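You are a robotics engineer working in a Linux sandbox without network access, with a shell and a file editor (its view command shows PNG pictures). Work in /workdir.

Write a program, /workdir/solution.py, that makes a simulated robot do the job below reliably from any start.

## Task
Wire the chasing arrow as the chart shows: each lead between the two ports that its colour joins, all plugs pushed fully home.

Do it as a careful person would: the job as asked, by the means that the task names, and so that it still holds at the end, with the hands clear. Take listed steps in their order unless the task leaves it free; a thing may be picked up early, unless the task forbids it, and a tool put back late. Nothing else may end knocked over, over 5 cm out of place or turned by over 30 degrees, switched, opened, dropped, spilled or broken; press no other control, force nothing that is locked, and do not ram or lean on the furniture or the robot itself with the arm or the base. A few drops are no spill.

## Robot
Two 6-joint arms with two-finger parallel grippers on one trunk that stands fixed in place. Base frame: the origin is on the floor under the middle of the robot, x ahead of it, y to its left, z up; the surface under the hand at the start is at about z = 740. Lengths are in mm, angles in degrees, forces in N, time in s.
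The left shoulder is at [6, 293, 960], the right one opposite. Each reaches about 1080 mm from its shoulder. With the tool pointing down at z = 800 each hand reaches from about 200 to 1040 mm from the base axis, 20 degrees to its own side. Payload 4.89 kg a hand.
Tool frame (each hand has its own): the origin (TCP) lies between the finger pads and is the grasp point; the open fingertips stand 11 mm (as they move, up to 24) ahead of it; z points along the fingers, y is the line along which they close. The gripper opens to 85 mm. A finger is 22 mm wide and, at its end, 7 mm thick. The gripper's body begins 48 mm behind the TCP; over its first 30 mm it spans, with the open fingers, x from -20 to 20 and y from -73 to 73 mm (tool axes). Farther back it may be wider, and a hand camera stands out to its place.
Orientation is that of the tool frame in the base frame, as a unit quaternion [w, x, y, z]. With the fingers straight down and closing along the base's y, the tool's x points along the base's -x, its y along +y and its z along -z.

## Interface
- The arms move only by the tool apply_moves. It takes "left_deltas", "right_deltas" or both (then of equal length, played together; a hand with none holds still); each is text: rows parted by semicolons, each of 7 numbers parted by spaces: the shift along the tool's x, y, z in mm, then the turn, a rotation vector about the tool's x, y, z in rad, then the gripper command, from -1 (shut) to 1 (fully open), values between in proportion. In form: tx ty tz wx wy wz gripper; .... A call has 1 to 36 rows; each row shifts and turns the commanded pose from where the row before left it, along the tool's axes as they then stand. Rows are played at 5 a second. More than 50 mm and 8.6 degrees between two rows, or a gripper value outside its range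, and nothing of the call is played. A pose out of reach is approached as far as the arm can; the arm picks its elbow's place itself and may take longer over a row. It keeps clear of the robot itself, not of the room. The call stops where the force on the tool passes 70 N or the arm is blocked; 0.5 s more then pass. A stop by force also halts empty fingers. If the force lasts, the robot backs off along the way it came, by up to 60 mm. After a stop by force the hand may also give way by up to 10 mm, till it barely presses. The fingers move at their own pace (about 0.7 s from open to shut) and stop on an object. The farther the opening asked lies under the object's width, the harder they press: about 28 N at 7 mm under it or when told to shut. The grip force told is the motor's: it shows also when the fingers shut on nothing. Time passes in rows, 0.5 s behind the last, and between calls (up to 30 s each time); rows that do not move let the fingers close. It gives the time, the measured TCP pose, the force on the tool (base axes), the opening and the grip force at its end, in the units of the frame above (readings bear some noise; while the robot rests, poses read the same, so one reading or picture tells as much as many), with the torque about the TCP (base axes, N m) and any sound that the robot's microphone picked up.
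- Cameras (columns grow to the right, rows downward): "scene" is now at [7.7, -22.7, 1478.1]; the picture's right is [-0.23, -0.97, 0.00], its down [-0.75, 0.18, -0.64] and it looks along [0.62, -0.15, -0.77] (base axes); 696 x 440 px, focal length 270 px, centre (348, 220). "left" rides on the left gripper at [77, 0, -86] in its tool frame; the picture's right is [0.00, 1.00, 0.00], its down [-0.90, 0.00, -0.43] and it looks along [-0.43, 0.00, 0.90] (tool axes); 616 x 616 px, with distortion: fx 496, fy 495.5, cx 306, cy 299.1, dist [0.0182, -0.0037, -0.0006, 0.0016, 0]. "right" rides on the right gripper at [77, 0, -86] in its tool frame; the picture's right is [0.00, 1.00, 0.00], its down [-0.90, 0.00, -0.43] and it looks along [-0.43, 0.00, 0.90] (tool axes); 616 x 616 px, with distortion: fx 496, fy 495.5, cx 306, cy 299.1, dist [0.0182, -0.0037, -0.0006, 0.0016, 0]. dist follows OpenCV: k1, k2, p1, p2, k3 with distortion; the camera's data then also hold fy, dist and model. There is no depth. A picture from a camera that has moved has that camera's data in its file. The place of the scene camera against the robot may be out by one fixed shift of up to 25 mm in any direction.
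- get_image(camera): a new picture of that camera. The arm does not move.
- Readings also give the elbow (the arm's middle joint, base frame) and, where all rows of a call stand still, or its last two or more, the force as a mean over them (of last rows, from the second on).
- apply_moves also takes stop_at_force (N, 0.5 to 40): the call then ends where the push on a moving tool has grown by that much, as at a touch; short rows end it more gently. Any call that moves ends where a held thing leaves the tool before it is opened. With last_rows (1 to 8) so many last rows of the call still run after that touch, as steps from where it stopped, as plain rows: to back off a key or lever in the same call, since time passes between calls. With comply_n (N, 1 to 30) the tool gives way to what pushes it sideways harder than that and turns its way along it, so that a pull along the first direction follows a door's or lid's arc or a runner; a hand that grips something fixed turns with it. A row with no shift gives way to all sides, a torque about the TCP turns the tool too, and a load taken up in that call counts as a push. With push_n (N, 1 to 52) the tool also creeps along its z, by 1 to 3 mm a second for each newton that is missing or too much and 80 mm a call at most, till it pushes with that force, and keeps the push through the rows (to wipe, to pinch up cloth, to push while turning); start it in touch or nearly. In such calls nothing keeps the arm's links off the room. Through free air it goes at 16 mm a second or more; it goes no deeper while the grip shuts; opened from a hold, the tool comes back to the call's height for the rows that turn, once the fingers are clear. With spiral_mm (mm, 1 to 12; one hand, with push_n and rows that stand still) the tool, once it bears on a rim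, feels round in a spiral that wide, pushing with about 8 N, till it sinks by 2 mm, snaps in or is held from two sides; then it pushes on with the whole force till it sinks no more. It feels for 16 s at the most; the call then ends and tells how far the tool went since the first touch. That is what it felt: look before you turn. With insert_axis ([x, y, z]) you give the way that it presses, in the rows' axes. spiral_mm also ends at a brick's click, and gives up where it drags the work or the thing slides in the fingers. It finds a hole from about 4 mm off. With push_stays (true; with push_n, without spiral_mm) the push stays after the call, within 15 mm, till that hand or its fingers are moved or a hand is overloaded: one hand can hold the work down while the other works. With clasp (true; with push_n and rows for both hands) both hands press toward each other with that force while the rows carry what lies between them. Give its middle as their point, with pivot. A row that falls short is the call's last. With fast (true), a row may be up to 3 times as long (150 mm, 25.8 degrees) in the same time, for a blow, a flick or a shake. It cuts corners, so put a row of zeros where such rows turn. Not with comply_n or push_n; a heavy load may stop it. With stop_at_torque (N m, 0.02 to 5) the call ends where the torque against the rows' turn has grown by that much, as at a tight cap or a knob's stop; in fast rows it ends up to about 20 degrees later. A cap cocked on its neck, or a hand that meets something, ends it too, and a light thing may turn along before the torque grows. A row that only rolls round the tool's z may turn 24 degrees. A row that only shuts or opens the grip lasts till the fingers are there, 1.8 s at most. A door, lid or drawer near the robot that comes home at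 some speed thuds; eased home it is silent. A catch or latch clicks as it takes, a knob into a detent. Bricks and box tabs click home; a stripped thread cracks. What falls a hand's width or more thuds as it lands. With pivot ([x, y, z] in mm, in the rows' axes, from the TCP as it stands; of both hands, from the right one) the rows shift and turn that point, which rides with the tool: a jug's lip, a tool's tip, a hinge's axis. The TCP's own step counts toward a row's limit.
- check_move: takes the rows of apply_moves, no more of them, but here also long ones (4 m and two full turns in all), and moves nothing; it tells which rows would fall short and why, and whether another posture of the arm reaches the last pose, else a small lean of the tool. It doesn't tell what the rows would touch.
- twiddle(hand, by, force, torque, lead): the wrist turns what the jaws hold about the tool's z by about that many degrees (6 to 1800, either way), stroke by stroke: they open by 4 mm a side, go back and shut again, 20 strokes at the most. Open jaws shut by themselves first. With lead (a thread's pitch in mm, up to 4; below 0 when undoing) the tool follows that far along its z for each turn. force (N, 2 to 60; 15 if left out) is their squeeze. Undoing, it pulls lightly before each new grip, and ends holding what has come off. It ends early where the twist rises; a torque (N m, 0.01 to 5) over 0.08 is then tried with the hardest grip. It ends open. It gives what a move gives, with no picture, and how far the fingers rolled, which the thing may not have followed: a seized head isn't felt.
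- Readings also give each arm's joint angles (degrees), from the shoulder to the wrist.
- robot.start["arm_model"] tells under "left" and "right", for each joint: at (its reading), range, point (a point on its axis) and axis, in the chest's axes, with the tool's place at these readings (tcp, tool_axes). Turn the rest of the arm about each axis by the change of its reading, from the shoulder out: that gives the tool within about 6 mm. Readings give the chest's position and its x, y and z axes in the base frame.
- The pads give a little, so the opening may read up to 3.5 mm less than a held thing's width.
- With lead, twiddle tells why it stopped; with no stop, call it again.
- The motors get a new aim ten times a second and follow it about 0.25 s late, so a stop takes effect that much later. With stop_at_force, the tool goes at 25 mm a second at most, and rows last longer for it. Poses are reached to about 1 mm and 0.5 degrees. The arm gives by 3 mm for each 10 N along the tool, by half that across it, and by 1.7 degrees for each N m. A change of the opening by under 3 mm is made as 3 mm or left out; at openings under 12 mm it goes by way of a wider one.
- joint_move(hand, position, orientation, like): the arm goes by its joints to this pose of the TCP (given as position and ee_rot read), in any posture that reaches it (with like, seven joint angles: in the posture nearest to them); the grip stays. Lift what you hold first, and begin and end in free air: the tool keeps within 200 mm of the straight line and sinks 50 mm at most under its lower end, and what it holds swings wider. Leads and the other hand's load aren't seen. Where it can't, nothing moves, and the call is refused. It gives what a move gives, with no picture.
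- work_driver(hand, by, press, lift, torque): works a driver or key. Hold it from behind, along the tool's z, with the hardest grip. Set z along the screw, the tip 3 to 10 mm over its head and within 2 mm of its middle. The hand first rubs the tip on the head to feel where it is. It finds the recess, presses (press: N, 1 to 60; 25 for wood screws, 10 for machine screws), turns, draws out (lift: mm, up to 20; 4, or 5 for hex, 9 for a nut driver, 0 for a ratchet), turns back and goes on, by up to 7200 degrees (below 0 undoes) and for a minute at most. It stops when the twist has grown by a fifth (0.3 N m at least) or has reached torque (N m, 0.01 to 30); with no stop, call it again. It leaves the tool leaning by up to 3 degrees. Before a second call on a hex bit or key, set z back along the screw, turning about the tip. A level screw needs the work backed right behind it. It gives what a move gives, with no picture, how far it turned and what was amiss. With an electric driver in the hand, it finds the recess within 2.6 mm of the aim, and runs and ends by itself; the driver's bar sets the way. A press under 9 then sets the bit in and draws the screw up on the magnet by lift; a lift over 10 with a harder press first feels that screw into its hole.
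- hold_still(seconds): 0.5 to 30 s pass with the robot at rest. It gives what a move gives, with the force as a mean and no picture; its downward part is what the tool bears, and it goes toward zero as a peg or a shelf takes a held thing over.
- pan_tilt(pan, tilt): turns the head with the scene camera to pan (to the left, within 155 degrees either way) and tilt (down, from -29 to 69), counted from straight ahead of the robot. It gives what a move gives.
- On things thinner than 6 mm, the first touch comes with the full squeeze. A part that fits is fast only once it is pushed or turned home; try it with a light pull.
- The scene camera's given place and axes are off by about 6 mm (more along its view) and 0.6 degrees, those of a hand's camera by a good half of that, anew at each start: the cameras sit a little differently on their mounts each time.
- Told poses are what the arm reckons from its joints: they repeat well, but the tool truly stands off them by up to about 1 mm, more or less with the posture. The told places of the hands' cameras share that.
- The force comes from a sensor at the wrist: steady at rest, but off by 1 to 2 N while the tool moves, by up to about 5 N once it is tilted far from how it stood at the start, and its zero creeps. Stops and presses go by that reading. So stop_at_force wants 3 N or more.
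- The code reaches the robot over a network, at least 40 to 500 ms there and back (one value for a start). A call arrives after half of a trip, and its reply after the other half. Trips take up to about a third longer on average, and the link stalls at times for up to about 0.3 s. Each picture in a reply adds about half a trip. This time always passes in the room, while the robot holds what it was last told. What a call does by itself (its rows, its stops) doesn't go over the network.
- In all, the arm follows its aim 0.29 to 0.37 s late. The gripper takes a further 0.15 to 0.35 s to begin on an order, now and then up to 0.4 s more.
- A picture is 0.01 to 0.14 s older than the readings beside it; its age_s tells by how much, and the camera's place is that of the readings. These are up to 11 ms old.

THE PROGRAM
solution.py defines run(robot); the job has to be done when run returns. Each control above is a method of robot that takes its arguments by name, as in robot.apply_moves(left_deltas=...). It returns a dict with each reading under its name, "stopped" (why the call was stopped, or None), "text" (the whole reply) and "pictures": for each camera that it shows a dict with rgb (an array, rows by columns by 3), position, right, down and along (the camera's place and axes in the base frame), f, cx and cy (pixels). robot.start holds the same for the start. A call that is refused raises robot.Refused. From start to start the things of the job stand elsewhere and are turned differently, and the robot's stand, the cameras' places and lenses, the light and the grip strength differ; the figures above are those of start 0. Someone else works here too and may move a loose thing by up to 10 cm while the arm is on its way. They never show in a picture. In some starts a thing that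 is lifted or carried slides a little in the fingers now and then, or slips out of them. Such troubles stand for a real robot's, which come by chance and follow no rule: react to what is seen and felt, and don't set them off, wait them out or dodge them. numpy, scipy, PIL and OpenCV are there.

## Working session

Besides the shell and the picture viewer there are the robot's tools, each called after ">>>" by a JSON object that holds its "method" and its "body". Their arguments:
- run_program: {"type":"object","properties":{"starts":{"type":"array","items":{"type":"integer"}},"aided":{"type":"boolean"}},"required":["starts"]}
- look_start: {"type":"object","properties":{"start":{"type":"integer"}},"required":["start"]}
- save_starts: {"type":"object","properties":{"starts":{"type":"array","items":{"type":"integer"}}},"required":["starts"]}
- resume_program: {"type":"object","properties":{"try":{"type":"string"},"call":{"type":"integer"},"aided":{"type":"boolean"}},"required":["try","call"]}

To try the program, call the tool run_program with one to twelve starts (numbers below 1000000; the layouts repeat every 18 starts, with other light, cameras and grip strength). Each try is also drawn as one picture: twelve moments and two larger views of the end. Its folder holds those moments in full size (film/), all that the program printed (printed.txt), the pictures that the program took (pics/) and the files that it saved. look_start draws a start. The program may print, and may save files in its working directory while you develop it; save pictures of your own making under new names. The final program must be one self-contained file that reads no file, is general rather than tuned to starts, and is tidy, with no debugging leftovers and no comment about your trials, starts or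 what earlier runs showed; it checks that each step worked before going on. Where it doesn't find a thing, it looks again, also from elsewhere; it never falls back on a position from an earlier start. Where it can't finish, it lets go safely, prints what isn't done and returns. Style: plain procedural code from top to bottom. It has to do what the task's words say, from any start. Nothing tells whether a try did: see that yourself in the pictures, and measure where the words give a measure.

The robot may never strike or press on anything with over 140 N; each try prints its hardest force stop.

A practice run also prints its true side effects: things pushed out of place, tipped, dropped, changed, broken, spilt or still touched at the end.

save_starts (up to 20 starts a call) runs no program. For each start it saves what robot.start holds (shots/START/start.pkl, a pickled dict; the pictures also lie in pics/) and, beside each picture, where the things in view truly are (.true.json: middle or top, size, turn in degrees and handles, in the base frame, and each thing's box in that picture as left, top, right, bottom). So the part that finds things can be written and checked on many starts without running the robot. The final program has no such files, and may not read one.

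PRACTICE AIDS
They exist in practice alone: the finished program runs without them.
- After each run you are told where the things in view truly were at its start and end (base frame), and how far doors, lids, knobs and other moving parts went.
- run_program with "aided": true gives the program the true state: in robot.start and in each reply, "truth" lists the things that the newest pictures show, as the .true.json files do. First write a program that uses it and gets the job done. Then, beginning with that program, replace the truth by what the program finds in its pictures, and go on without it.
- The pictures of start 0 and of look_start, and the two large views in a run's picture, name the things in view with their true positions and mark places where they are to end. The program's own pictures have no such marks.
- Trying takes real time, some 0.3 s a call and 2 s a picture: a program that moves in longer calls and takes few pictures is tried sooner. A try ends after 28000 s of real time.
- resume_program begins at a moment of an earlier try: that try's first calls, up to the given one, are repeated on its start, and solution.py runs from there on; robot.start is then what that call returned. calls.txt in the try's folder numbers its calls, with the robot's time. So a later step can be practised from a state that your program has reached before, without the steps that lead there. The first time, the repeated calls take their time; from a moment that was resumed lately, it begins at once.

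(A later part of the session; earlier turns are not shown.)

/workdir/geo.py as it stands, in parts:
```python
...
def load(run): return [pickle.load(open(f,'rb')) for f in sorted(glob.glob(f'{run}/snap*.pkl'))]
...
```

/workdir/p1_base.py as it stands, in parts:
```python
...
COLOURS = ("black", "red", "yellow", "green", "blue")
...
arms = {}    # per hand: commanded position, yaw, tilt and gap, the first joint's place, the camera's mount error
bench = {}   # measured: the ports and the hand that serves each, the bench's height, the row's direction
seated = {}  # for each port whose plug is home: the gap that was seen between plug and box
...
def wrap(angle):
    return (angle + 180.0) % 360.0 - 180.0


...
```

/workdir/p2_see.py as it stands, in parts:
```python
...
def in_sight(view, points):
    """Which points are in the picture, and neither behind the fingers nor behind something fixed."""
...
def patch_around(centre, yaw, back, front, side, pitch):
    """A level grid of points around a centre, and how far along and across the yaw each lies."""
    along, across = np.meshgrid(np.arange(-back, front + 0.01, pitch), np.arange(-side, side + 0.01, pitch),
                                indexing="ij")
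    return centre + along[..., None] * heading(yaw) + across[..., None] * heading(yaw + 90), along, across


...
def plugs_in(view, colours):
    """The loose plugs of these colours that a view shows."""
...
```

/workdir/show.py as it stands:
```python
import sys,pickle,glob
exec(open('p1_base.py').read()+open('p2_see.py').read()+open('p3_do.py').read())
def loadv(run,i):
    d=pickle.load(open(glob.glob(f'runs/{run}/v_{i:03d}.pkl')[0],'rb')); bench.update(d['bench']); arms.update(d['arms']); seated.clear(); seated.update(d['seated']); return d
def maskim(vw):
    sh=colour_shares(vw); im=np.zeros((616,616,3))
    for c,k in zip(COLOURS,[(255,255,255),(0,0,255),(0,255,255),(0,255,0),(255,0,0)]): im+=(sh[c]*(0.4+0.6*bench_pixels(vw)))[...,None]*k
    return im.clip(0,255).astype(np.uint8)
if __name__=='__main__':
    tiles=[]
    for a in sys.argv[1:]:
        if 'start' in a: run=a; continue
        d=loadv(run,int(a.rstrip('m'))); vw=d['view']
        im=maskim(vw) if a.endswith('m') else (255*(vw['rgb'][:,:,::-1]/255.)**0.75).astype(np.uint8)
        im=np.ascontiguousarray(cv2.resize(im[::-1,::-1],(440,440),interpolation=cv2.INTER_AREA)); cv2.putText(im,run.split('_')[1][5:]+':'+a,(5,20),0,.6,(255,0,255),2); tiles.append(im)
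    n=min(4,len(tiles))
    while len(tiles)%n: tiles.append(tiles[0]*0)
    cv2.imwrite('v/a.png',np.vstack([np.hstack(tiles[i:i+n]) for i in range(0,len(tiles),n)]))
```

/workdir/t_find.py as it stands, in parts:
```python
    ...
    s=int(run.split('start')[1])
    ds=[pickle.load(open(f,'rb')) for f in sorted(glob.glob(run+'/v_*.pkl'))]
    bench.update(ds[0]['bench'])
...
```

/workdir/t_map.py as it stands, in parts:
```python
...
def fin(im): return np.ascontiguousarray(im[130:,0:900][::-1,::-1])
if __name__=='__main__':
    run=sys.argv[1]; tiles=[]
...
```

>>> {"method": "run_program", "body": {"starts": [36012,36013,36014,36015,36016,36017,54000,54002,54003,54004,54005,54007], "aided": true}}

```text
start 36012: the program ran to its end; ended at 649 s after 347 calls; force stops 0; side effects: none; picture: runs/034_start36012/film.png
truly, at the start (base frame, mm): yellow lead middle [469.0, -59.0, 742.0]; yellow plug middle [436.0, 195.0, 746.0], turned 8.0 degrees; yellow plug middle [502.0, -313.0, 746.0], turned -173.0 degrees; blue lead middle [561.0, -159.0, 742.0]; blue plug middle [569.0, 97.0, 746.0], turned -1.0 degrees; blue plug middle [555.0, -415.0, 746.0], turned 178.0 degrees; red lead middle [695.0, -56.0, 742.0]; red plug middle [672.0, 199.0, 746.0], turned 6.0 degrees; red plug middle [719.0, -311.0, 746.0], turned -175.0 degrees; green lead middle [724.0, -207.0, 742.0]; green plug middle [699.0, 48.0, 746.0], turned 5.0 degrees; green plug middle [747.0, -462.0, 746.0], turned -175.0 degrees; black lead middle [571.0, 275.0, 742.0]; black plug middle [642.0, 347.0, 746.0], turned -71.0 degrees; black plug middle [672.0, 262.0, 746.0], turned -71.0 degrees; wiring chart middle [950.0, 150.0, 873.0], turned -90.0 degrees
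truly, at the end (base frame, mm): yellow lead middle [670.0, -135.0, 760.0]; yellow plug middle [751.0, 64.0, 768.0], turned -90.0 degrees; yellow plug middle [751.0, -335.0, 768.0], turned -90.0 degrees; blue lead middle [631.0, -140.0, 752.0]; blue plug middle [751.0, -8.0, 768.0], turned -90.0 degrees; blue plug middle [751.0, -275.0, 768.0], turned -90.0 degrees; red lead middle [640.0, -57.0, 751.0]; red plug middle [751.0, 100.0, 768.0], turned -90.0 degrees; red plug middle [751.0, -215.0, 768.0], turned -90.0 degrees; green lead middle [624.0, -71.0, 751.0]; green plug middle [751.0, 28.0, 768.0], turned -90.0 degrees; green plug middle [751.0, -155.0, 768.0], turned -90.0 degrees; black lead middle [665.0, 225.0, 753.0]; black plug middle [751.0, 295.0, 767.0], turned -90.0 degrees
All ten plugs are home, as the chart shows.
end 649.4 calls 347 10

start 36013: the program ran to its end; ended at 764 s after 410 calls; force stops 0; side effects: none; picture: runs/034_start36013/film.png
truly, at the start (base frame, mm): yellow lead middle [603.0, -111.0, 742.0]; yellow plug middle [613.0, 145.0, 746.0], turned -2.0 degrees; yellow plug middle [593.0, -367.0, 746.0], turned 178.0 degrees; blue lead middle [811.0, -345.0, 742.0]; blue plug middle [836.0, -90.0, 746.0], turned -4.0 degrees; blue plug middle [791.0, -600.0, 746.0], turned 175.0 degrees; red lead middle [808.0, -292.0, 743.0]; red plug middle [742.0, -47.0, 746.0], turned 6.0 degrees; green lead middle [775.0, -234.0, 743.0]; green plug middle [806.0, 18.0, 746.0], turned 6.0 degrees; green plug middle [721.0, -484.0, 746.0], turned 171.0 degrees; black lead middle [624.0, 208.0, 742.0]; black plug middle [723.0, 233.0, 746.0], turned -102.0 degrees; black plug middle [704.0, 145.0, 746.0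], turned -102.0 degrees; wiring chart middle [1040.0, 48.0, 873.0], turned -90.0 degrees
truly, at the end (base frame, mm): yellow lead middle [770.0, -234.0, 760.0]; yellow plug middle [851.0, -36.0, 768.0], turned -90.0 degrees; yellow plug middle [851.0, -435.0, 768.0], turned -90.0 degrees; blue lead middle [733.0, -225.0, 750.0]; blue plug middle [851.0, -108.0, 769.0], turned -90.0 degrees; blue plug middle [851.0, -375.0, 768.0], turned -90.0 degrees; red lead middle [786.0, -185.0, 751.0]; red plug middle [851.0, 0.0, 768.0], turned 16.0 degrees; red plug middle [851.0, -315.0, 768.0], turned -89.0 degrees; green lead middle [723.0, -154.0, 751.0]; green plug middle [851.0, -72.0, 768.0], turned -90.0 degrees; green plug middle [851.0, -255.0, 768.0], turned -90.0 degrees; black lead middle [765.0, 125.0, 754.0]; black plug middle [851.0, 55.0, 768.0], turned -90.0 degrees
All ten plugs are home, as the chart shows.
end 763.8 calls 410 10

start 36014: the program ran to its end; ended at 724 s after 359 calls; force stops 0; side effects: none; picture: runs/034_start36014/film.png
truly, at the start (base frame, mm): yellow lead middle [567.0, -208.0, 743.0]; yellow plug middle [515.0, 42.0, 746.0], turned 5.0 degrees; yellow plug middle [605.0, -461.0, 746.0], turned -171.0 degrees; blue lead middle [480.0, -145.0, 742.0]; blue plug middle [471.0, 111.0, 746.0], turned 3.0 degrees; blue plug middle [491.0, -401.0, 746.0], turned -178.0 degrees; red lead middle [570.0, -54.0, 742.0]; red plug middle [631.0, 194.0, 746.0], turned -12.0 degrees; red plug middle [513.0, -303.0, 746.0], turned 175.0 degrees; green lead middle [607.0, -45.0, 743.0]; green plug middle [558.0, 196.0, 746.0], turned -10.0 degrees; green plug middle [677.0, -288.0, 746.0], turned -165.0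 degrees; black lead middle [527.0, 325.0, 742.0]; black plug middle [618.0, 369.0, 746.0], turned -91.0 degrees; black plug middle [617.0, 279.0, 746.0], turned -91.0 degrees; wiring chart middle [889.0, 150.0, 873.0], turned -90.0 degrees
truly, at the end (base frame, mm): yellow lead middle [621.0, -136.0, 757.0]; yellow plug middle [701.0, 64.0, 769.0], turned -89.0 degrees; yellow plug middle [701.0, -335.0, 768.0], turned -90.0 degrees; blue lead middle [581.0, -144.0, 753.0]; blue plug middle [701.0, -8.0, 768.0], turned -90.0 degrees; blue plug middle [701.0, -275.0, 768.0], turned -90.0 degrees; red lead middle [590.0, -57.0, 751.0]; red plug middle [701.0, 100.0, 768.0], turned -90.0 degrees; red plug middle [701.0, -215.0, 768.0], turned -90.0 degrees; green lead middle [573.0, -55.0, 751.0]; green plug middle [701.0, 28.0, 768.0], turned -90.0 degrees; green plug middle [701.0, -155.0, 768.0], turned -90.0 degrees; black lead middle [615.0, 225.0, 754.0]; black plug middle [701.0, 295.0, 768.0], turned -90.0 degrees; black plug middle [701.0, 155.0, 768.0], turned -90.0 degrees
All ten plugs are home, as the chart shows.
end 723.7 calls 359 10

start 36015: the program ran to its end; ended at 777 s after 430 calls; force stops 0; side effects: none; picture: runs/034_start36015/film.png
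truly, at the start (base frame, mm): yellow lead middle [462.0, -267.0, 742.0]; yellow plug middle [420.0, -15.0, 746.0], turned 10.0 degrees; yellow plug middle [504.0, -520.0, 746.0], turned -171.0 degrees; blue lead middle [644.0, -383.0, 744.0]; blue plug middle [658.0, -133.0, 749.0], turned 11.0 degrees; blue plug middle [638.0, -636.0, 746.0], turned 179.0 degrees; red lead middle [612.0, -293.0, 743.0]; red plug middle [577.0, -43.0, 746.0], turned 2.0 degrees; red plug middle [674.0, -540.0, 746.0], turned -171.0 degrees; green lead middle [621.0, -294.0, 742.0]; green plug middle [667.0, -41.0, 746.0], turned -10.0 degrees; green plug middle [577.0, -547.0, 746.0], turned 173.0 degrees; black lead middle [556.0, 51.0, 742.0]; black plug middle [643.0, 103.0, 746.0], turned -86.0 degrees; black plug middle [650.0, 13.0, 746.0], turned -86.0 degrees; wiring chart middle [897.0, -15.0, 873.0], turned -90.0 degrees
truly, at the end (base frame, mm): yellow lead middle [620.0, -286.0, 760.0]; yellow plug middle [701.0, -86.0, 768.0], turned -90.0 degrees; yellow plug middle [701.0, -485.0, 768.0], turned -90.0 degrees; blue lead middle [584.0, -276.0, 752.0]; blue plug middle [701.0, -158.0, 768.0], turned -88.0 degrees; blue plug middle [701.0, -425.0, 768.0], turned -90.0 degrees; red lead middle [591.0, -218.0, 752.0]; red plug middle [701.0, -50.0, 768.0], turned -90.0 degrees; red plug middle [701.0, -365.0, 768.0], turned -90.0 degrees; green lead middle [584.0, -228.0, 751.0]; green plug middle [701.0, -122.0, 768.0], turned -90.0 degrees; green plug middle [701.0, -305.0, 768.0], turned -90.0 degrees; black lead middle [615.0, 75.0, 754.0]; black plug middle [701.0, 145.0, 768.0], turned -90.0 degrees
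All ten plugs are home, as the chart shows.
end 776.6 calls 430 10

start 36016: the program ran to its end; ended at 942 s after 458 calls; force stops 0; side effects: none; picture: runs/034_start36016/film.png
truly, at the start (base frame, mm): yellow lead middle [449.0, -177.0, 742.0]; yellow plug middle [459.0, 79.0, 746.0], turned -2.0 degrees; yellow plug middle [438.0, -433.0, 746.0], turned 178.0 degrees; blue lead middle [531.0, -231.0, 742.0]; blue plug middle [562.0, 24.0, 746.0], turned -6.0 degrees; blue plug middle [502.0, -485.0, 746.0], turned 173.0 degrees; red lead middle [614.0, -113.0, 742.0]; red plug middle [650.0, 141.0, 746.0], turned -7.0 degrees; red plug middle [576.0, -366.0, 746.0], turned 170.0 degrees; green lead middle [621.0, -225.0, 742.0]; green plug middle [679.0, 25.0, 746.0], turned -14.0 degrees; green plug middle [560.0, -474.0, 746.0], turned 162.0 degrees; black lead middle [490.0, 128.0, 742.0]; black plug middle [547.0, 195.0, 746.0], turned -55.0 degrees; black plug middle [598.0, 122.0, 746.0], turned -55.0 degrees; wiring chart middle [890.0, 103.0, 873.0], turned -90.0 degrees
truly, at the end (base frame, mm): yellow lead middle [620.0, -186.0, 760.0]; yellow plug middle [701.0, 14.0, 768.0], turned -90.0 degrees; yellow plug middle [701.0, -385.0, 768.0], turned -90.0 degrees; blue lead middle [581.0, -190.0, 752.0]; blue plug middle [701.0, -58.0, 768.0], turned -90.0 degrees; blue plug middle [701.0, -325.0, 768.0], turned -90.0 degrees; red lead middle [591.0, -106.0, 751.0]; red plug middle [701.0, 50.0, 768.0], turned -89.0 degrees; red plug middle [701.0, -265.0, 768.0], turned -90.0 degrees; green lead middle [576.0, -127.0, 751.0]; green plug middle [701.0, -22.0, 768.0], turned -90.0 degrees; green plug middle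 [701.0, -205.0, 768.0], turned -89.0 degrees; black lead middle [618.0, 190.0, 755.0]; black plug middle [701.0, 245.0, 768.0], turned -90.0 degrees; black plug middle [701.0, 105.0, 768.0], turned -90.0 degrees
All ten plugs are home, as the chart shows.
end 942.0 calls 458 10

start 36017: the program ran to its end; ended at 713 s after 402 calls; force stops 0; side effects: none; picture: runs/034_start36017/film.png
truly, at the start (base frame, mm): yellow lead middle [576.0, -103.0, 742.0]; yellow plug middle [559.0, 153.0, 746.0], turned 4.0 degrees; yellow plug middle [595.0, -358.0, 746.0], turned -176.0 degrees; blue lead middle [767.0, -166.0, 742.0]; blue plug middle [747.0, 83.0, 746.0], turned -7.0 degrees; blue plug middle [787.0, -411.0, 746.0], turned 164.0 degrees; red lead middle [672.0, 8.0, 742.0]; red plug middle [663.0, 265.0, 746.0], turned 3.0 degrees; red plug middle [683.0, -248.0, 746.0], turned -178.0 degrees; green lead middle [776.0, -39.0, 743.0]; green plug middle [765.0, 214.0, 746.0], turned -1.0 degrees; green plug middle [748.0, -287.0, 746.0], turned 163.0 degrees; black lead middle [661.0, 411.0, 742.0]; black plug middle [755.0, 448.0, 746.0], turned -95.0 degrees; black plug middle [748.0, 358.0, 746.0], turned -95.0 degrees
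truly, at the end (base frame, mm): yellow lead middle [720.0, -86.0, 759.0]; yellow plug middle [801.0, 114.0, 768.0], turned -90.0 degrees; yellow plug middle [801.0, -285.0, 768.0], turned -91.0 degrees; blue lead middle [681.0, -92.0, 751.0]; blue plug middle [801.0, 42.0, 768.0], turned -90.0 degrees; blue plug middle [801.0, -225.0, 768.0], turned -90.0 degrees; red lead middle [691.0, -3.0, 754.0]; red plug middle [801.0, 150.0, 768.0], turned -90.0 degrees; red plug middle [801.0, -165.0, 768.0], turned -90.0 degrees; green lead middle [676.0, 3.0, 750.0]; green plug middle [801.0, 78.0, 768.0], turned -90.0 degrees; green plug middle [801.0, -105.0, 768.0], turned -90.0 degrees; black lead middle [715.0, 275.0, 753.0]
All ten plugs are home, as the chart shows.
end 713.4 calls 402 10

start 54000: the program ran to its end; ended at 628 s after 350 calls; force stops 0; side effects: none; picture: runs/034_start54000/film.png
truly, at the start (base frame, mm): yellow lead middle [474.0, -157.0, 742.0]; yellow plug middle [446.0, 97.0, 746.0], turned 7.0 degrees; yellow plug middle [503.0, -412.0, 746.0], turned -174.0 degrees; blue lead middle [567.0, -188.0, 742.0]; blue plug middle [531.0, 66.0, 746.0], turned 9.0 degrees; blue plug middle [604.0, -441.0, 746.0], turned -172.0 degrees; red lead middle [638.0, -259.0, 742.0]; red plug middle [627.0, -3.0, 746.0], turned 3.0 degrees; red plug middle [651.0, -515.0, 746.0], turned -178.0 degrees; green lead middle [711.0, -305.0, 742.0]; green plug middle [677.0, -51.0, 746.0], turned 7.0 degrees; green plug middle [744.0, -559.0, 746.0], turned -172.0 degrees; black lead middle [546.0, 118.0, 742.0]; black plug middle [611.0, 181.0, 746.0], turned -62.0 degrees; black plug middle [653.0, 101.0, 746.0], turned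 -62.0 degrees; wiring chart middle [941.0, 7.0, 873.0], turned -90.0 degrees
truly, at the end (base frame, mm): yellow lead middle [670.0, -286.0, 760.0]; yellow plug middle [751.0, -86.0, 768.0], turned -90.0 degrees; yellow plug middle [751.0, -485.0, 768.0], turned -90.0 degrees; blue lead middle [630.0, -289.0, 752.0]; blue plug middle [751.0, -158.0, 768.0], turned -90.0 degrees; blue plug middle [751.0, -425.0, 768.0], turned -90.0 degrees; red lead middle [641.0, -204.0, 750.0]; red plug middle [751.0, -50.0, 768.0], turned -90.0 degrees; red plug middle [751.0, -365.0, 768.0], turned -90.0 degrees; green lead middle [628.0, -235.0, 751.0]; green plug middle [751.0, -122.0, 768.0], turned -90.0 degrees; green plug middle [751.0, -305.0, 768.0], turned -90.0 degrees; black lead middle [667.0, 89.0, 754.0]; black plug middle [751.0, 5.0, 768.0], turned -90.0 degrees
All ten plugs are home, as the chart shows.
end 627.8 calls 350 10

start 54002: the program ran to its end; ended at 636 s after 322 calls; force stops 0; side effects: none; picture: runs/034_start54002/film.png
truly, at the start (base frame, mm): yellow lead middle [439.0, -181.0, 742.0]; yellow plug middle [505.0, 63.0, 746.0], turned -6.0 degrees; yellow plug middle [388.0, -429.0, 746.0], turned 166.0 degrees; blue lead middle [474.0, -270.0, 743.0]; blue plug middle [434.0, -19.0, 746.0], turned 20.0 degrees; blue plug middle [483.0, -526.0, 746.0], turned -178.0 degrees; red lead middle [565.0, -259.0, 742.0]; red plug middle [541.0, -3.0, 746.0], turned 6.0 degrees; red plug middle [590.0, -514.0, 746.0], turned -175.0 degrees; green lead middle [625.0, -283.0, 742.0]; green plug middle [624.0, -27.0, 746.0], turned 0.0 degrees; green plug middle [625.0, -539.0, 746.0], turned -180.0 degrees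; black lead middle [499.0, 130.0, 742.0]; black plug middle [577.0, 187.0, 746.0], turned -75.0 degrees; black plug middle [601.0, 100.0, 746.0], turned -75.0 degrees
truly, at the end (base frame, mm): yellow lead middle [620.0, -284.0, 760.0]; yellow plug middle [701.0, -86.0, 767.0], turned -89.0 degrees; yellow plug middle [701.0, -485.0, 768.0], turned -90.0 degrees; blue lead middle [581.0, -295.0, 752.0]; blue plug middle [701.0, -158.0, 768.0], turned -90.0 degrees; blue plug middle [701.0, -425.0, 768.0], turned -90.0 degrees; red lead middle [590.0, -207.0, 751.0]; red plug middle [701.0, -50.0, 768.0], turned -89.0 degrees; red plug middle [701.0, -365.0, 768.0], turned -90.0 degrees; green lead middle [573.0, -222.0, 751.0]; green plug middle [701.0, -122.0, 768.0], turned -90.0 degrees; green plug middle [701.0, -305.0, 768.0], turned -90.0 degrees; black lead middle [615.0, 83.0, 754.0]; black plug middle [701.0, 145.0, 768.0], turned -90.0 degrees; black plug middle [701.0, 5.0, 768.0], turned -90.0 degrees
All ten plugs are home, as the chart shows.
end 636.0 calls 322 10

start 54003: the program ran to its end; ended at 732 s after 389 calls; force stops 0; side effects: none; picture: runs/034_start54003/film.png
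truly, at the start (base frame, mm): yellow lead middle [517.0, -113.0, 742.0]; yellow plug middle [535.0, 143.0, 746.0], turned -4.0 degrees; yellow plug middle [500.0, -368.0, 746.0], turned 176.0 degrees; blue lead middle [630.0, -225.0, 743.0]; blue plug middle [579.0, 26.0, 746.0], turned 13.0 degrees; blue plug middle [676.0, -477.0, 746.0], turned -170.0 degrees; red lead middle [610.0, 33.0, 742.0]; red plug middle [611.0, 288.0, 746.0], turned -2.0 degrees; red plug middle [603.0, -223.0, 746.0], turned 178.0 degrees; green lead middle [655.0, -37.0, 742.0]; green plug middle [630.0, 217.0, 746.0], turned 3.0 degrees; green plug middle [695.0, -291.0, 746.0], turned -170.0 degrees; black lead middle [623.0, 308.0, 742.0]; black plug middle [706.0, 367.0, 746.0], turned -81.0 degrees; black plug middle [720.0, 278.0, 746.0], turned -81.0 degrees
truly, at the end (base frame, mm): yellow lead middle [670.0, -135.0, 760.0]; yellow plug middle [751.0, 64.0, 768.0], turned -89.0 degrees; yellow plug middle [751.0, -335.0, 769.0], turned -90.0 degrees; blue lead middle [635.0, -148.0, 750.0]; blue plug middle [751.0, -8.0, 768.0], turned -90.0 degrees; blue plug middle [751.0, -275.0, 768.0], turned -90.0 degrees; red lead middle [643.0, -49.0, 751.0]; red plug middle [751.0, 100.0, 768.0], turned -90.0 degrees; red plug middle [751.0, -215.0, 768.0], turned -90.0 degrees; green lead middle [635.0, -106.0, 752.0]; green plug middle [751.0, 28.0, 768.0], turned -90.0 degrees; green plug middle [751.0, -155.0, 767.0], turned -90.0 degrees; black lead middle [665.0, 225.0, 755.0]; black plug middle [751.0, 295.0, 768.0], turned -90.0 degrees; black plug middle [751.0, 155.0, 768.0], turned -90.0 degrees
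All ten plugs are home, as the chart shows.
end 732.3 calls 389 10

start 54004: the program ran to its end; ended at 629 s after 328 calls; force stops 0; side effects: none; picture: runs/034_start54004/film.png
truly, at the start (base frame, mm): yellow lead middle [523.0, -63.0, 742.0]; yellow plug middle [533.0, 193.0, 746.0], turned -2.0 degrees; yellow plug middle [513.0, -320.0, 746.0], turned 178.0 degrees; blue lead middle [630.0, -72.0, 742.0]; blue plug middle [617.0, 184.0, 746.0], turned 4.0 degrees; blue plug middle [644.0, -328.0, 746.0], turned -177.0 degrees; red lead middle [656.0, 26.0, 743.0]; red plug middle [654.0, 283.0, 747.0], turned 1.0 degrees; red plug middle [659.0, -230.0, 746.0], turned -180.0 degrees; green lead middle [717.0, -84.0, 742.0]; green plug middle [719.0, 172.0, 746.0], turned -1.0 degrees; green plug middle [715.0, -341.0, 746.0], turned 179.0 degrees; black lead middle [607.0, 267.0, 742.0]; black plug middle [668.0, 348.0, 746.0], turned -63.0 degrees; black plug middle [708.0, 267.0, 746.0], turned -63.0 degrees; wiring chart middle [989.0, 150.0, 873.0], turned -90.0 degrees
truly, at the end (base frame, mm): yellow lead middle [720.0, -135.0, 760.0]; yellow plug middle [801.0, 64.0, 768.0], turned -89.0 degrees; yellow plug middle [801.0, -335.0, 768.0], turned -90.0 degrees; blue lead middle [681.0, -146.0, 751.0]; blue plug middle [801.0, -8.0, 768.0], turned -90.0 degrees; blue plug middle [801.0, -275.0, 768.0], turned -90.0 degrees; red lead middle [690.0, -54.0, 750.0]; red plug middle [801.0, 100.0, 768.0], turned -90.0 degrees; red plug middle [801.0, -215.0, 768.0], turned -90.0 degrees; green lead middle [673.0, -64.0, 750.0]; green plug middle [801.0, 28.0, 767.0], turned -90.0 degrees; green plug middle [801.0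, -155.0, 768.0], turned -90.0 degrees; black lead middle [715.0, 226.0, 754.0]; black plug middle [801.0, 295.0, 768.0], turned -90.0 degrees; black plug middle [801.0, 155.0, 768.0], turned -90.0 degrees
All ten plugs are home, as the chart shows.
end 629.3 calls 328 10

start 54005: the program ran to its end; ended at 816 s after 436 calls; force stops 0; side effects: none; picture: runs/034_start54005/film.png
truly, at the start (base frame, mm): yellow lead middle [588.0, 35.0, 742.0]; yellow plug middle [613.0, 290.0, 746.0], turned -5.0 degrees; yellow plug middle [563.0, -220.0, 746.0], turned 174.0 degrees; blue lead middle [636.0, -42.0, 742.0]; blue plug middle [668.0, 212.0, 746.0], turned -6.0 degrees; blue plug middle [606.0, -297.0, 746.0], turned 173.0 degrees; red lead middle [803.0, 16.0, 743.0]; red plug middle [845.0, 255.0, 746.0], turned 11.0 degrees; red plug middle [731.0, -219.0, 746.0], turned -175.0 degrees; green lead middle [791.0, -83.0, 742.0]; green plug middle [783.0, 173.0, 746.0], turned 0.0 degrees; green plug middle [805.0, -339.0, 746.0], turned -177.0 degrees; black lead middle [629.0, 338.0, 742.0]; black plug middle [719.0, 353.0, 746.0], turned -97.0 degrees; black plug middle [708.0, 264.0, 746.0], turned -97.0 degrees
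truly, at the end (base frame, mm): yellow lead middle [770.0, -86.0, 761.0]; yellow plug middle [851.0, 114.0, 768.0], turned -90.0 degrees; yellow plug middle [851.0, -285.0, 768.0], turned -90.0 degrees; blue lead middle [731.0, -89.0, 752.0]; blue plug middle [851.0, 42.0, 768.0], turned -90.0 degrees; blue plug middle [851.0, -225.0, 769.0], turned -90.0 degrees; red lead middle [743.0, -1.0, 752.0]; red plug middle [851.0, 150.0, 768.0], turned -90.0 degrees; red plug middle [851.0, -165.0, 768.0], turned -90.0 degrees; green lead middle [723.0, -10.0, 750.0]; green plug middle [851.0, 78.0, 768.0], turned -90.0 degrees; green plug middle [851.0, -105.0, 768.0], turned -90.0 degrees; black lead middle [767.0, 288.0, 754.0]
All ten plugs are home, as the chart shows.
end 816.3 calls 436 10

start 54007: the program ran to its end; ended at 608 s after 362 calls; force stops 0; side effects: none; picture: runs/034_start54007/film.png
truly, at the start (base frame, mm): yellow lead middle [543.0, -53.0, 742.0]; yellow plug middle [486.0, 196.0, 746.0], turned 15.0 degrees; yellow plug middle [611.0, -299.0, 746.0], turned -163.0 degrees; blue lead middle [565.0, -196.0, 743.0]; blue plug middle [551.0, 53.0, 746.0], turned 16.0 degrees; blue plug middle [624.0, -435.0, 746.0], turned -153.0 degrees; red lead middle [634.0, -107.0, 742.0]; red plug middle [602.0, 147.0, 746.0], turned 8.0 degrees; red plug middle [667.0, -361.0, 746.0], turned -173.0 degrees; green lead middle [685.0, -111.0, 742.0]; green plug middle [652.0, 143.0, 746.0], turned 7.0 degrees; green plug middle [717.0, -365.0, 746.0], turned -173.0 degrees; black lead middle [614.0, 204.0, 742.0]; black plug middle [689.0, 258.0, 746.0], turned -71.0 degrees; black plug middle [718.0, 172.0, 746.0],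 turned -71.0 degrees
truly, at the end (base frame, mm): yellow lead middle [720.0, -186.0, 761.0]; yellow plug middle [801.0, 14.0, 768.0], turned -90.0 degrees; yellow plug middle [801.0, -385.0, 768.0], turned -90.0 degrees; blue lead middle [681.0, -192.0, 752.0]; blue plug middle [801.0, -58.0, 768.0], turned -90.0 degrees; blue plug middle [801.0, -325.0, 768.0], turned -90.0 degrees; red lead middle [690.0, -107.0, 751.0]; red plug middle [801.0, 50.0, 768.0], turned -90.0 degrees; red plug middle [801.0, -265.0, 768.0], turned -90.0 degrees; green lead middle [673.0, -111.0, 751.0]; green plug middle [801.0, -22.0, 768.0], turned -90.0 degrees; green plug middle [801.0, -205.0, 768.0], turned -90.0 degrees; black lead middle [717.0, 188.0, 754.0]; black plug middle [801.0, 245.0, 768.0], turned -90.0 degrees; black plug middle [801.0, 105.0, 768.0], turned -90.0 degrees
All ten plugs are home, as the chart shows.
end 607.9 calls 362 10
```

```bash
cd /workdir && python3 rep.py '034_*' | cut -c1-150 | grep -vE "sits_well \[.*True true|detour right up (0|9|1[0-3]) down (0|11) True" | head -120
```

```text
034_start36012 All ten plugs are home, as the chart shows.
end 649.4 calls 347 10 {'SQ': 10, 'B': 1} gaps -0.3 0.82
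  67 #44 detour right up 0 down 51 True [-17.66, -610.61] yaw -83
  128 #72 detour right up 0 down 71 True [-55.14, -459.72] yaw -84
  138 #77 detour right up 32 down 36 True [-21.35, -465.61] yaw 0
  150 #82 v7 rake right K0 tip 0.6 end u -75
  614 #318 v56 look_at_port ('OUT', 'black') 1.03 true [751.0, 295.0, 767.0] -90.0 93 port [764.3, 294.5, 768.1]
034_start36013 All ten plugs are home, as the chart shows.
end 763.8 calls 410 10 {'B': 3, 'C': 1, 'SQ': 10} gaps -0.34 0.56
  86 #58 detour right up 0 down 71 True [-15.4, -587.67] yaw -98
  94 #63 detour right up 29 down 36 True [-17.87, -599.53] yaw -100
  131 #80 detour right up 50 down 56 True [-34.55, -232.04] yaw 88
  203 #116 v12 survey 2 views, 9/9 plugs, worst 0.66
  254 #142 v17 survey 2 views, 8/8 plugs, worst 0.66
  308 #168 v22 survey 2 views, 7/7 plugs, worst 0.67
  317 #173 v25 survey 2 views, 7/7 plugs, worst 0.67
  325 #178 v28 survey 2 views, 7/7 plugs, worst 0.66
034_start36014 All ten plugs are home, as the chart shows.
end 723.7 calls 359 10 {'C': 1, 'SQ': 10, 'B': 2} gaps -0.25 0.53
034_start36015 All ten plugs are home, as the chart shows.
end 776.6 calls 430 10 {'C': 3, 'SQ': 11, 'B': 3} gaps -0.53 0.53
  74 #48 detour right up 0 down 91 True [-51.39, -538.36] yaw -79
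  81 #53 detour right up 32 down 36 True [-56.08, -450.77] yaw -86
  107 #65 v4 survey 2 views, 10/10 plugs, worst 0.72
  138 #80 v7 survey 2 views, 10/10 plugs, worst 0.80
  182 #104 v12 survey 2 views, 9/9 plugs, worst 0.70
  213 #119 v15 survey 2 views, 9/9 plugs, worst 0.84
  347    #191 left STOP: None | heard thud [594.0, -177.9, 769.6] F [0.2, -0.2, -0.1] gap 7.3 41.6 []
  352 #193 v29 take left s=B False tip 5.7 gap 7.3 F 0.1
  744 #405 v72 press True None depth 0.4 F [12, 15, 21, 25, 28]
034_start36016 All ten plugs are home, as the chart shows.
end 942.0 calls 458 10 {'C': 1, 'B': 4, 'SQ': 12} gaps -0.79 0.35
  178 #87 v9 press False None depth -3.4 F [0, 6, 22, 24, 27]
  180    #89 left STOP: it sank and bears again, or is held from two sides; the comm | heard None [690.0, 49.8, 790.8] F [0.0, 0.8, 0.5] gap 12.0 42.3
  195 #93 v9 press False None depth -3.6 F [0, 0, 21, 24, 28]
  214 #103 v10 look_at_port ('1', 'red') None true [638.0, 57.0, 746.0] -49.0 88 port [714.0, 50.8, 768.0]
  265 #130 v17 survey 2 views, 9/9 plugs, worst 0.83
  326 #158 v22 survey 2 views, 8/8 plugs, worst 0.82
  356 #172 v25 survey 2 views, 8/8 plugs, worst 0.80
  380 #181 v27 sits_well [2.25, 0.75] False true ahead 4.1 side -0.3 drop 21.8 (exp 20.6) tilt 90 dyaw -0
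  397 #190 v28 look_at_port ('B', 'red') None true [637.0, -289.0, 746.0] -129.0 90 port [715.6, -265.8, 769.6]
  621    #297 right STOP: the force on the tool changed by as much as was asked; the c | heard None [689.5, -325.4, 788.1] F [-0.8, -0.3, -0.1] gap 12
  625 #298 v50 press False None depth -6.6 F [0, 0, 0, 0, 1]
  627    #300 right STOP: it sank and bears again, or is held from two sides; the comm | heard None [694.4, -325.9, 789.6] F [-0.9, -0.4, 0.0] gap 12.
034_start36017 All ten plugs are home, as the chart shows.
end 713.4 calls 402 10 {'B': 2, 'SQ': 11, 'C': 1} gaps -0.82 0.36
  63 #44 detour right up 0 down 31 True [-25.05, -609.36] yaw -104
  70 #49 detour right up 31 down 36 True [-29.23, -620.42] yaw -105
  114 #69 v5 rake left K0 tip 0.7 end u -75
  626 #340 v60 sits_well [0.25, 6.25] False true ahead 4.9 side 0.7 drop 16.7 (exp 20.3) tilt 75 dyaw 0
  638 #347 v61 look_at_port ('IN', 'black') None true [737.0, 208.0, 747.0] -131.0 86 port [814.7, 204.2, 768.1]
034_start54000 All ten plugs are home, as the chart shows.
end 627.8 calls 350 10 {'B': 1, 'SQ': 10} gaps -0.77 0.17
  73 #48 detour right up 0 down 71 True [-51.33, -559.33] yaw -81
  81 #53 detour right up 52 down 56 True [-18.75, -580.04] yaw -81
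034_start54002 All ten plugs are home, as the chart shows.
end 636.0 calls 322 10 {'SQ': 10} gaps -0.18 0.75
034_start54003 All ten plugs are home, as the chart shows.
end 732.3 calls 389 10 {'SQ': 10, 'B': 4} gaps -0.65 0.81
  571    #293 right STOP: the force on the tool changed by as much as was asked; the c | heard None [737.6, -334.8, 789.5] F [-1.0, 0.6, 0.8] gap 12.1
  575 #294 v50 press False None depth -7.0 F [0, 0, 0, 0, 1]
  576    #296 right STOP: it sank and bears again, or is held from two sides; the comm | heard None [742.6, -335.7, 790.6] F [-0.6, -1.0, 1.8] gap 12.
034_start54004 All ten plugs are home, as the chart shows.
end 629.3 calls 328 10 {'SQ': 10, 'B': 1} gaps -0.41 0.41
  107 #62 v4 look_at_port ('3', 'green') 1.07 true [801.0, 28.0, 767.0] -90.0 92 port [816.0, 28.5, 768.1]
  599 #307 v57 look_at_port ('3', 'green') 1.04 true [801.0, 28.0, 767.0] -90.0 92 port [816.0, 28.5, 768.1]
034_start54005 All ten plugs are home, as the chart shows.
end 816.3 calls 436 10 {'B': 5, 'SQ': 10} gaps -0.41 0.41
  192 #109 v17 survey 7 views, 9/9 plugs, worst 0.69
  220 #126 v25 survey 7 views, 9/9 plugs, worst 0.71
  248 #143 v33 survey 7 views, 9/9 plugs, worst 0.69
  560    #294 right STOP: the force on the tool changed by as much as was asked; the c | heard None [837.5, -224.4, 790.1] F [-0.1, 0.5, -0.7] gap 12.
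  564 #295 v64 press False None depth -9.0 F [1, 0, 0, 0, 0]
  565    #297 right STOP: it sank and bears again, or is held from two sides; the comm | heard None [842.9, -224.8, 790.9] F [-2.2, 0.8, 0.5] gap 12.0
034_start54007 All ten plugs are home, as the chart shows.
end 607.9 calls 362 10 {'SQ': 11, 'B': 2} gaps -0.45 0.55
  582 #345 detour right up 11 down 16 True [-19.71, -488.99] yaw 0
  595 #353 v65 press True None depth -0.5 F [10, 13, 20, 23, 26]
```

```bash
cd /workdir && sed -n '/ v25 /,/ v33 /p' runs/034_start36015/log.txt | cut -c1-170 | head -20; echo; sed -n '/ v6 /,/ v15 /p' runs/034_start36016/log.txt | cut -c1-170 | head -24; python3 show.py 034_start36015 29 30 32 034_start36016 9
```

```text
308 #169 v25 survey 2 views, 7/7 plugs, worst 0.90
314 #172 v26 find_holds l red u,v [-119.94, -175.85] yaw 68 m 0.95 cov 0 -> ['B', 'B', 'B', 'pin', 'R60', 'R100', 'R140', 'R180']
323 #176 v26 take left s=B True tip 5.4 gap 12.0 F 42.9
323 #176 v26 clear_spot [-168.0, -154.0]
323    #177 left STOP: the force on the tool changed by as much as was asked; the c | heard None [592.6, -177.1, 771.1] F [0.2, 0.4, 2.2] gap 12.0 43.0 []
333 #184 v28 survey 2 views, 7/7 plugs, worst 0.87
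339 #187 v29 find_holds l red u,v [-118.7, -176.98] yaw 67 m 0.94 cov 0 -> ['B', 'B', 'B', 'pin', 'R60', 'R100', 'R140', 'R180']
347    #191 left STOP: None | heard thud [594.0, -177.9, 769.6] F [0.2, -0.2, -0.1] gap 7.3 41.6 []
352 #193 v29 take left s=B False tip 5.7 gap 7.3 F 0.1
357 #197 v31 survey 2 views, 7/7 plugs, worst 0.92
361 #199 v32 find_holds l red u,v [-120.44, -151.69] yaw 81 m 0.97 cov 0 -> ['B', 'B', 'B', 'pin', 165, 190, 'R60', 'R100', 'R140', 'R180']
371 #203 v32 take left s=B True tip 5.1 gap 12.0 F 42.8
371 #203 v32 clear_spot [-168.0, -140.0]
385 #211 v34 survey 2 views, 7/7 plugs, worst 0.93
390 #213 v35 find_holds r red u,v [-129.23, -640.03] yaw -61 m 0.97 cov 0 -> ['SQ', 'B', 'B', 'B', 45, 70, 95, 120, 'pin', 145, 170, 195, 'R60', 'R100', 'R140', 'R180']
400 #217 v35 take right s=SQ True tip 2.8 gap 12.0 F 43.1
414 #220 v36 sits_well [1.5, 1.5] True true ahead 6.2 side 0.2 drop 20.6 (exp 20.9) tilt 90 dyaw 0
421    #224 right STOP: None | heard snap [695.3, -364.7, 789.2] F [-9.3, 0.7, 2.3] gap 12.0 42.8 []
428 #227 v36 press True snap depth 0.6 F [0, 6, 9, 13, 20]
435 #232 detour right up 11 down 11 True [-19.82, -369.28] yaw -0
```

View /workdir/v/a.png

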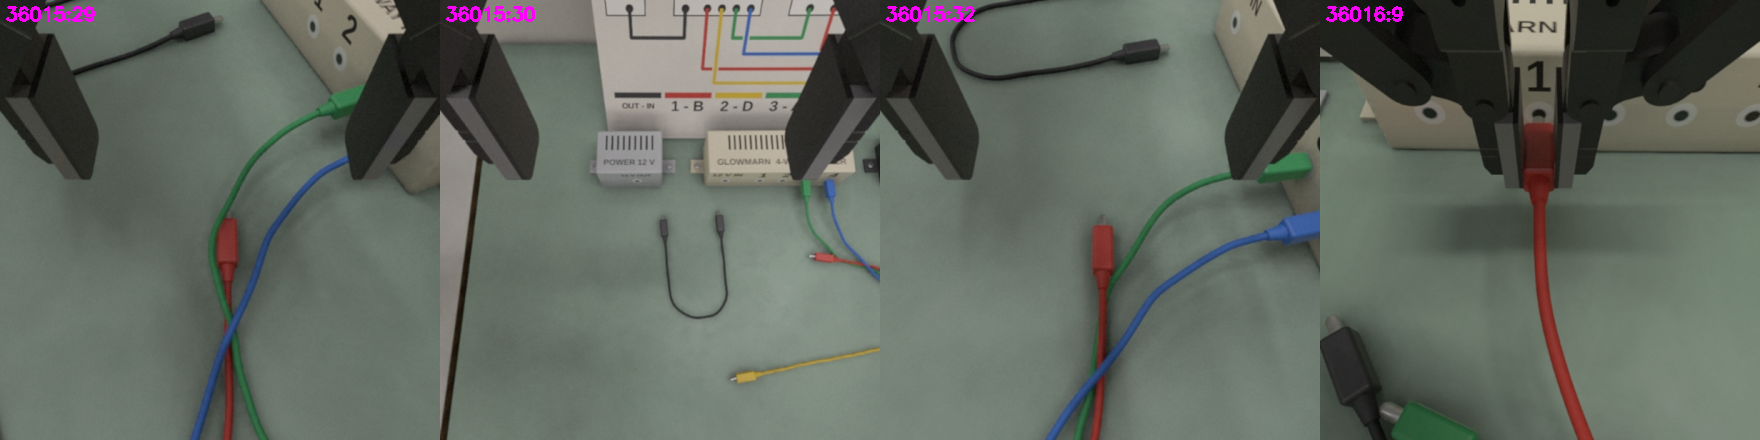

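```bash
cd /workdir && sed -n 1,32p runs/034_start36016/log.txt | cut -c1-170 | grep -v detour; grep -h " press " runs/034_start36016/log.txt
```

```text
62 #39 v-1 read_chart {'black': ['OUT', 'IN'], 'red': ['1', 'B'], 'yellow': ['2', 'D'], 'green': ['3', 'A'], 'blue': ['4', 'C']} llllllrrrr
66 #42 v1 survey 2 views, 10/10 plugs, worst 0.92
71 #44 v2 find_holds l green u,v [-36.1, -81.0] yaw 76 m 0.97 cov 0 -> [95, 120, 'K0', 'K45', 'K80', 145, 170, 195, 'R100', 'R140', 'R180']
86 #49 v2 take left s=95 True tip -1.5 gap 3.2 F 43.0
86 #49 v2 clear_spot [-116.0, -36.0]
104 #57 v4 survey 2 views, 10/10 plugs, worst 0.91
110 #59 v5 find_holds l red u,v [-66.92, 34.98] yaw 73 m 0.97 cov 0 -> ['B', 'B', 45, 70, 95, 120, 'pin', 145, 170, 195, 'R60', 'R100', 'R140', 'R180']
120 #63 v5 take left s=B True tip 1.8 gap 12.0 F 42.7
120 #63 v5 clear_spot [-80.0, 104.0]
137 #71 v7 survey 2 views, 10/10 plugs, worst 0.89
142 #73 v8 find_holds l red u,v [-79.17, 104.77] yaw 73 m 0.97 cov 0 -> ['SQ', 'B', 'B', 'B', 45, 'pin', 230, 255, 280, 'R60', 'R100', 'R140', 'R180']
153 #77 v8 take left s=SQ True tip 2.7 gap 12.0 F 42.4
163 #80 v9 sits_well [0.0, 2.25] True true ahead 6.5 side 0.0 drop 19.9 (exp 20.7) tilt 84 dyaw 1
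178 #87 v9 press False None depth -3.4 F [0, 6, 22, 24, 27]
180    #89 left STOP: it sank and bears again, or is held from two sides; the comm | heard None [690.0, 49.8, 790.8] F [0.0, 0.8, 0.5] gap 12.0 42.3 [[2.7, -0.4, 0.8]]
195 #93 v9 press False None depth -3.6 F [0, 0, 21, 24, 28]
197 #94 v9 clear_spot [-80.0, -54.0]
203    #98 left STOP: the force on the tool changed by as much as was asked; the c | heard None [634.0, 51.6, 767.5] F [-0.3, -0.1, 0.7] gap 12.0 42.3 []
214 #103 v10 look_at_port ('1', 'red') None true [638.0, 57.0, 746.0] -49.0 88 port [714.0, 50.8, 768.0]
218 #106 v12 survey 2 views, 10/10 plugs, worst 0.89
224 #108 v13 find_holds l red u,v [-77.17, -47.75] yaw 41 m 0.97 cov 0 -> ['SQ', 'B', 'B', 'B', 45, 'pin', 155, 180, 205, 'R60', 'R100', 'R140', 'R180']
235 #112 v13 take left s=SQ True tip 2.9 gap 12.0 F 42.6
240 #115 v14 sits_well [0.75, 2.0] True true ahead 7.0 side -0.5 drop 21.2 (exp 21.2) tilt 88 dyaw 1
248    #119 left STOP: None | heard snap [694.3, 50.1, 790.2] F [-9.4, -0.1, 1.6] gap 12.0 43.6 []
256 #123 v14 press True snap depth -0.1 F [5, 9, 13, 16, 22]
261 #127 v15 look_at_port ('1', 'red') -0.5 true [701.0, 50.0, 769.0] -90.0 88 port [714.0, 50.8, 768.0]
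265 #130 v17 survey 2 views, 9/9 plugs, worst 0.83
271 #132 v18 find_holds r green u,v [-133.73, -524.74] yaw -90 m 0.97 cov 0 -> ['SQ', 'B', 'B', 'B', 45, 'pin', 140, 'R60', 'R100', 'R140', 'R180']
282 #136 v18 take right s=SQ True tip 3.4 gap 12.0 F 42.9
295 #139 v19 sits_well [0.5, 0.75] True true ahead 4.0 side 0.4 drop 22.6 (exp 21.5) tilt 90 dyaw -0
305    #144 right STOP: None | heard snap [697.0, -205.3, 790.8] F [-8.6, 0.6, -2.5] gap 12.0 42.3 []
313 #148 v19 press True snap depth 1.7 F [14, 9, 12, 14, 21]
178 #87 v9 press False None depth -3.4 F [0, 6, 22, 24, 27]
195 #93 v9 press False None depth -3.6 F [0, 0, 21, 24, 28]
256 #123 v14 press True snap depth -0.1 F [5, 9, 13, 16, 22]
313 #148 v19 press True snap depth 1.7 F [14, 9, 12, 14, 21]
442 #213 v32 press True snap depth 2.6 F [8, 9, 14, 17, 24]
528 #254 v40 press True snap depth -0.1 F [6, 10, 13, 19, 21]
580 #278 v45 press True snap depth 0.5 F [7, 9, 12, 15, 21]
625 #298 v50 press False None depth -6.6 F [0, 0, 0, 0, 1]
648 #307 v50 press True snap depth 3.0 F [15, 8, 12, 16, 30]
739 #349 v58 press True snap depth 1.9 F [9, 10, 13, 19, 22]
796 #375 v63 press True snap depth 0.1 F [0, 7, 9, 13, 20]
844 #400 v68 press True snap depth 1.3 F [9, 10, 16, 19, 22]
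892 #423 v73 press True snap depth 0.3 F [0, 6, 11, 14, 20]
```

```bash
cd /workdir && sed -n '/v22 survey/,/v40/p' runs/034_start36013/log.txt | cut -c1-150 | grep -v detour | head -24; python3 show.py 034_start36013 21 23 23m 034_start54005 18
```

```text
308 #168 v22 survey 2 views, 7/7 plugs, worst 0.67
317 #173 v25 survey 2 views, 7/7 plugs, worst 0.67
325 #178 v28 survey 2 views, 7/7 plugs, worst 0.66
331 #180 v29 find_holds l red u,v [-142.63, -112.05] yaw 117 m 0.96 cov 0 -> ['B', 'B', 'B', 75, 'pin', 'R60']
341 #184 v29 take left s=B True tip 1.7 gap 12.0 F 28.3
341 #184 v29 clear_spot [-190.0, -114.0]
356 #192 v31 survey 2 views, 7/7 plugs, worst 0.92
361 #194 v32 find_holds r blue u,v [-134.41, -147.07] yaw 8 m 0.97 cov 0 -> ['B', 'B', 'B', 60, 85, 110, 'pin', 245, 270, 295, 'R60', 'R100', 'R140', 
370 #198 v32 take right s=B True tip 6.1 gap 12.0 F 27.3
370 #198 v32 clear_spot [-96.0, -96.0]
388 #208 v34 survey 2 views, 7/7 plugs, worst 0.88
394 #211 v35 find_holds r blue u,v [-95.94, -95.69] yaw 12 m 0.97 cov 0 -> ['SQ', 'B', 'B', 'B', 45, 70, 115, 'pin', 140, 165, 190, 'R60', 'R100', 'R1
404 #215 v35 take right s=SQ True tip 3.5 gap 12.0 F 27.9
417    #221 right STOP: None | heard snap [845.5, -109.1, 789.9] F [-13.0, -2.3, 0.8] gap 12.0 27.2 []
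423 #224 v35 press True snap depth -0.1 F [0, 7, 13, 18, 22]
428 #228 v36 look_at_port ('4', 'blue') 0.04 true [851.0, -108.0, 769.0] -90.0 87 port [865.3, -109.3, 768.0]
433 #232 v38 survey 2 views, 6/6 plugs, worst 0.93
438 #234 v39 find_holds r green u,v [-143.45, -539.65] yaw -100 m 0.97 cov 0 -> ['SQ', 'B', 'B', 'B', 45, 70, 95, 120, 'pin', 145, 215, 240, 'R60', 'R
448 #238 v39 take right s=SQ True tip 3.3 gap 12.0 F 28.2
461 #241 v40 sits_well [0.25, 1.5] True true ahead 6.3 side 1.3 drop 21.3 (exp 21.3) tilt 90 dyaw -0
```

View /workdir/v/a.png

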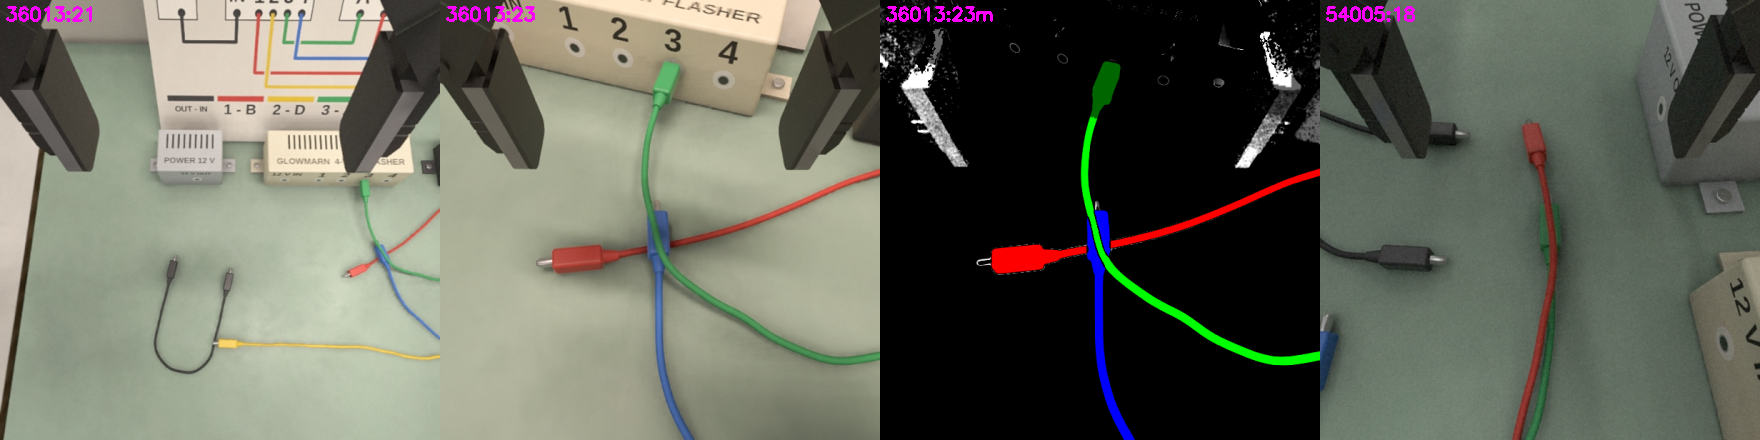

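```bash
cd /workdir && nproc && cat > t_recall.py <<'E'
"""recall and false sightings of plugs_in over saved views; usage: t_recall.py p2file out glob..."""
import sys,pickle,glob,os
os.environ['OMP_NUM_THREADS']='1'; os.environ['OPENBLAS_NUM_THREADS']='1'
exec(open('p1_base.py').read()+open(sys.argv[1]).read()+open('p3_do.py').read())
cv2.setNumThreads(1)
from multiprocessing import Pool
def one(f):
    d=pickle.load(open(f,'rb')); bench.update(d['bench']); arms.update(d['arms']); seated.clear(); seated.update(d['seated']); v=d['view']
    if v['gap']<80 or not d['truth']: return []
    T=[t for t in d['truth'] if t['name'].endswith(' plug')]
    cols=[c for c in COLOURS if any(p not in seated for p in bench['chart'][c])]
    P=plugs_in(v,cols); out=[]; used=set(); h=round(v['at'][2]-bench['z'])
    for t in T:
        c=np.array(t['centre'],float); col=t['name'].split()[0]
        m=[(i,p) for i,p in enumerate(P) if p['colour']==col and np.linalg.norm((p['at']-c)[:2])<12]
        used|={i for i,_ in m}
        if c[2]>762 or col not in cols: continue
        pts=patch_around(c,t['yaw']+90,15,15,7,2.0)[0]
        if in_sight(v,pts).mean()<0.999: continue
        if m: p=m[0][1]; out.append(('hit',f,col,h,p['match'],np.linalg.norm((p['at']-c)[:2]),wrap(p['yaw']-t['yaw']-90),p['covered']))
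        else: out.append(('miss',f,col,h,c.tolist()))
    out+=[('false',f,p['colour'],h,p['match'],p['at'].round().tolist()) for i,p in enumerate(P) if i not in used]
    return out
if __name__=='__main__':
    fs=sorted(f for g in sys.argv[3:] for f in glob.glob('runs/'+g+'/v_*.pkl'))
    with Pool(os.cpu_count()) as pool: R=sum(pool.map(one,fs,4),[])
    pickle.dump(R,open(sys.argv[2],'wb'))
    for k in('hit','miss','false'): print(k,sum(r[0]==k and r[3]<250 for r in R),'close',sum(r[0]==k and r[3]>=250 for r in R),'far')
    print('flipped',sum(r[0]=='hit' and abs(r[6])>30 for r in R))
E
time python3 t_recall.py p2_see.py r_old.pkl '034_*' '033_*' '028_*'
```

```text
2
hit 442 close 1828 far
miss 51 close 14 far
false 0 close 0 far
flipped 20
real	2m36.769s
user	4m38.061s
sys	0m30.981s
```

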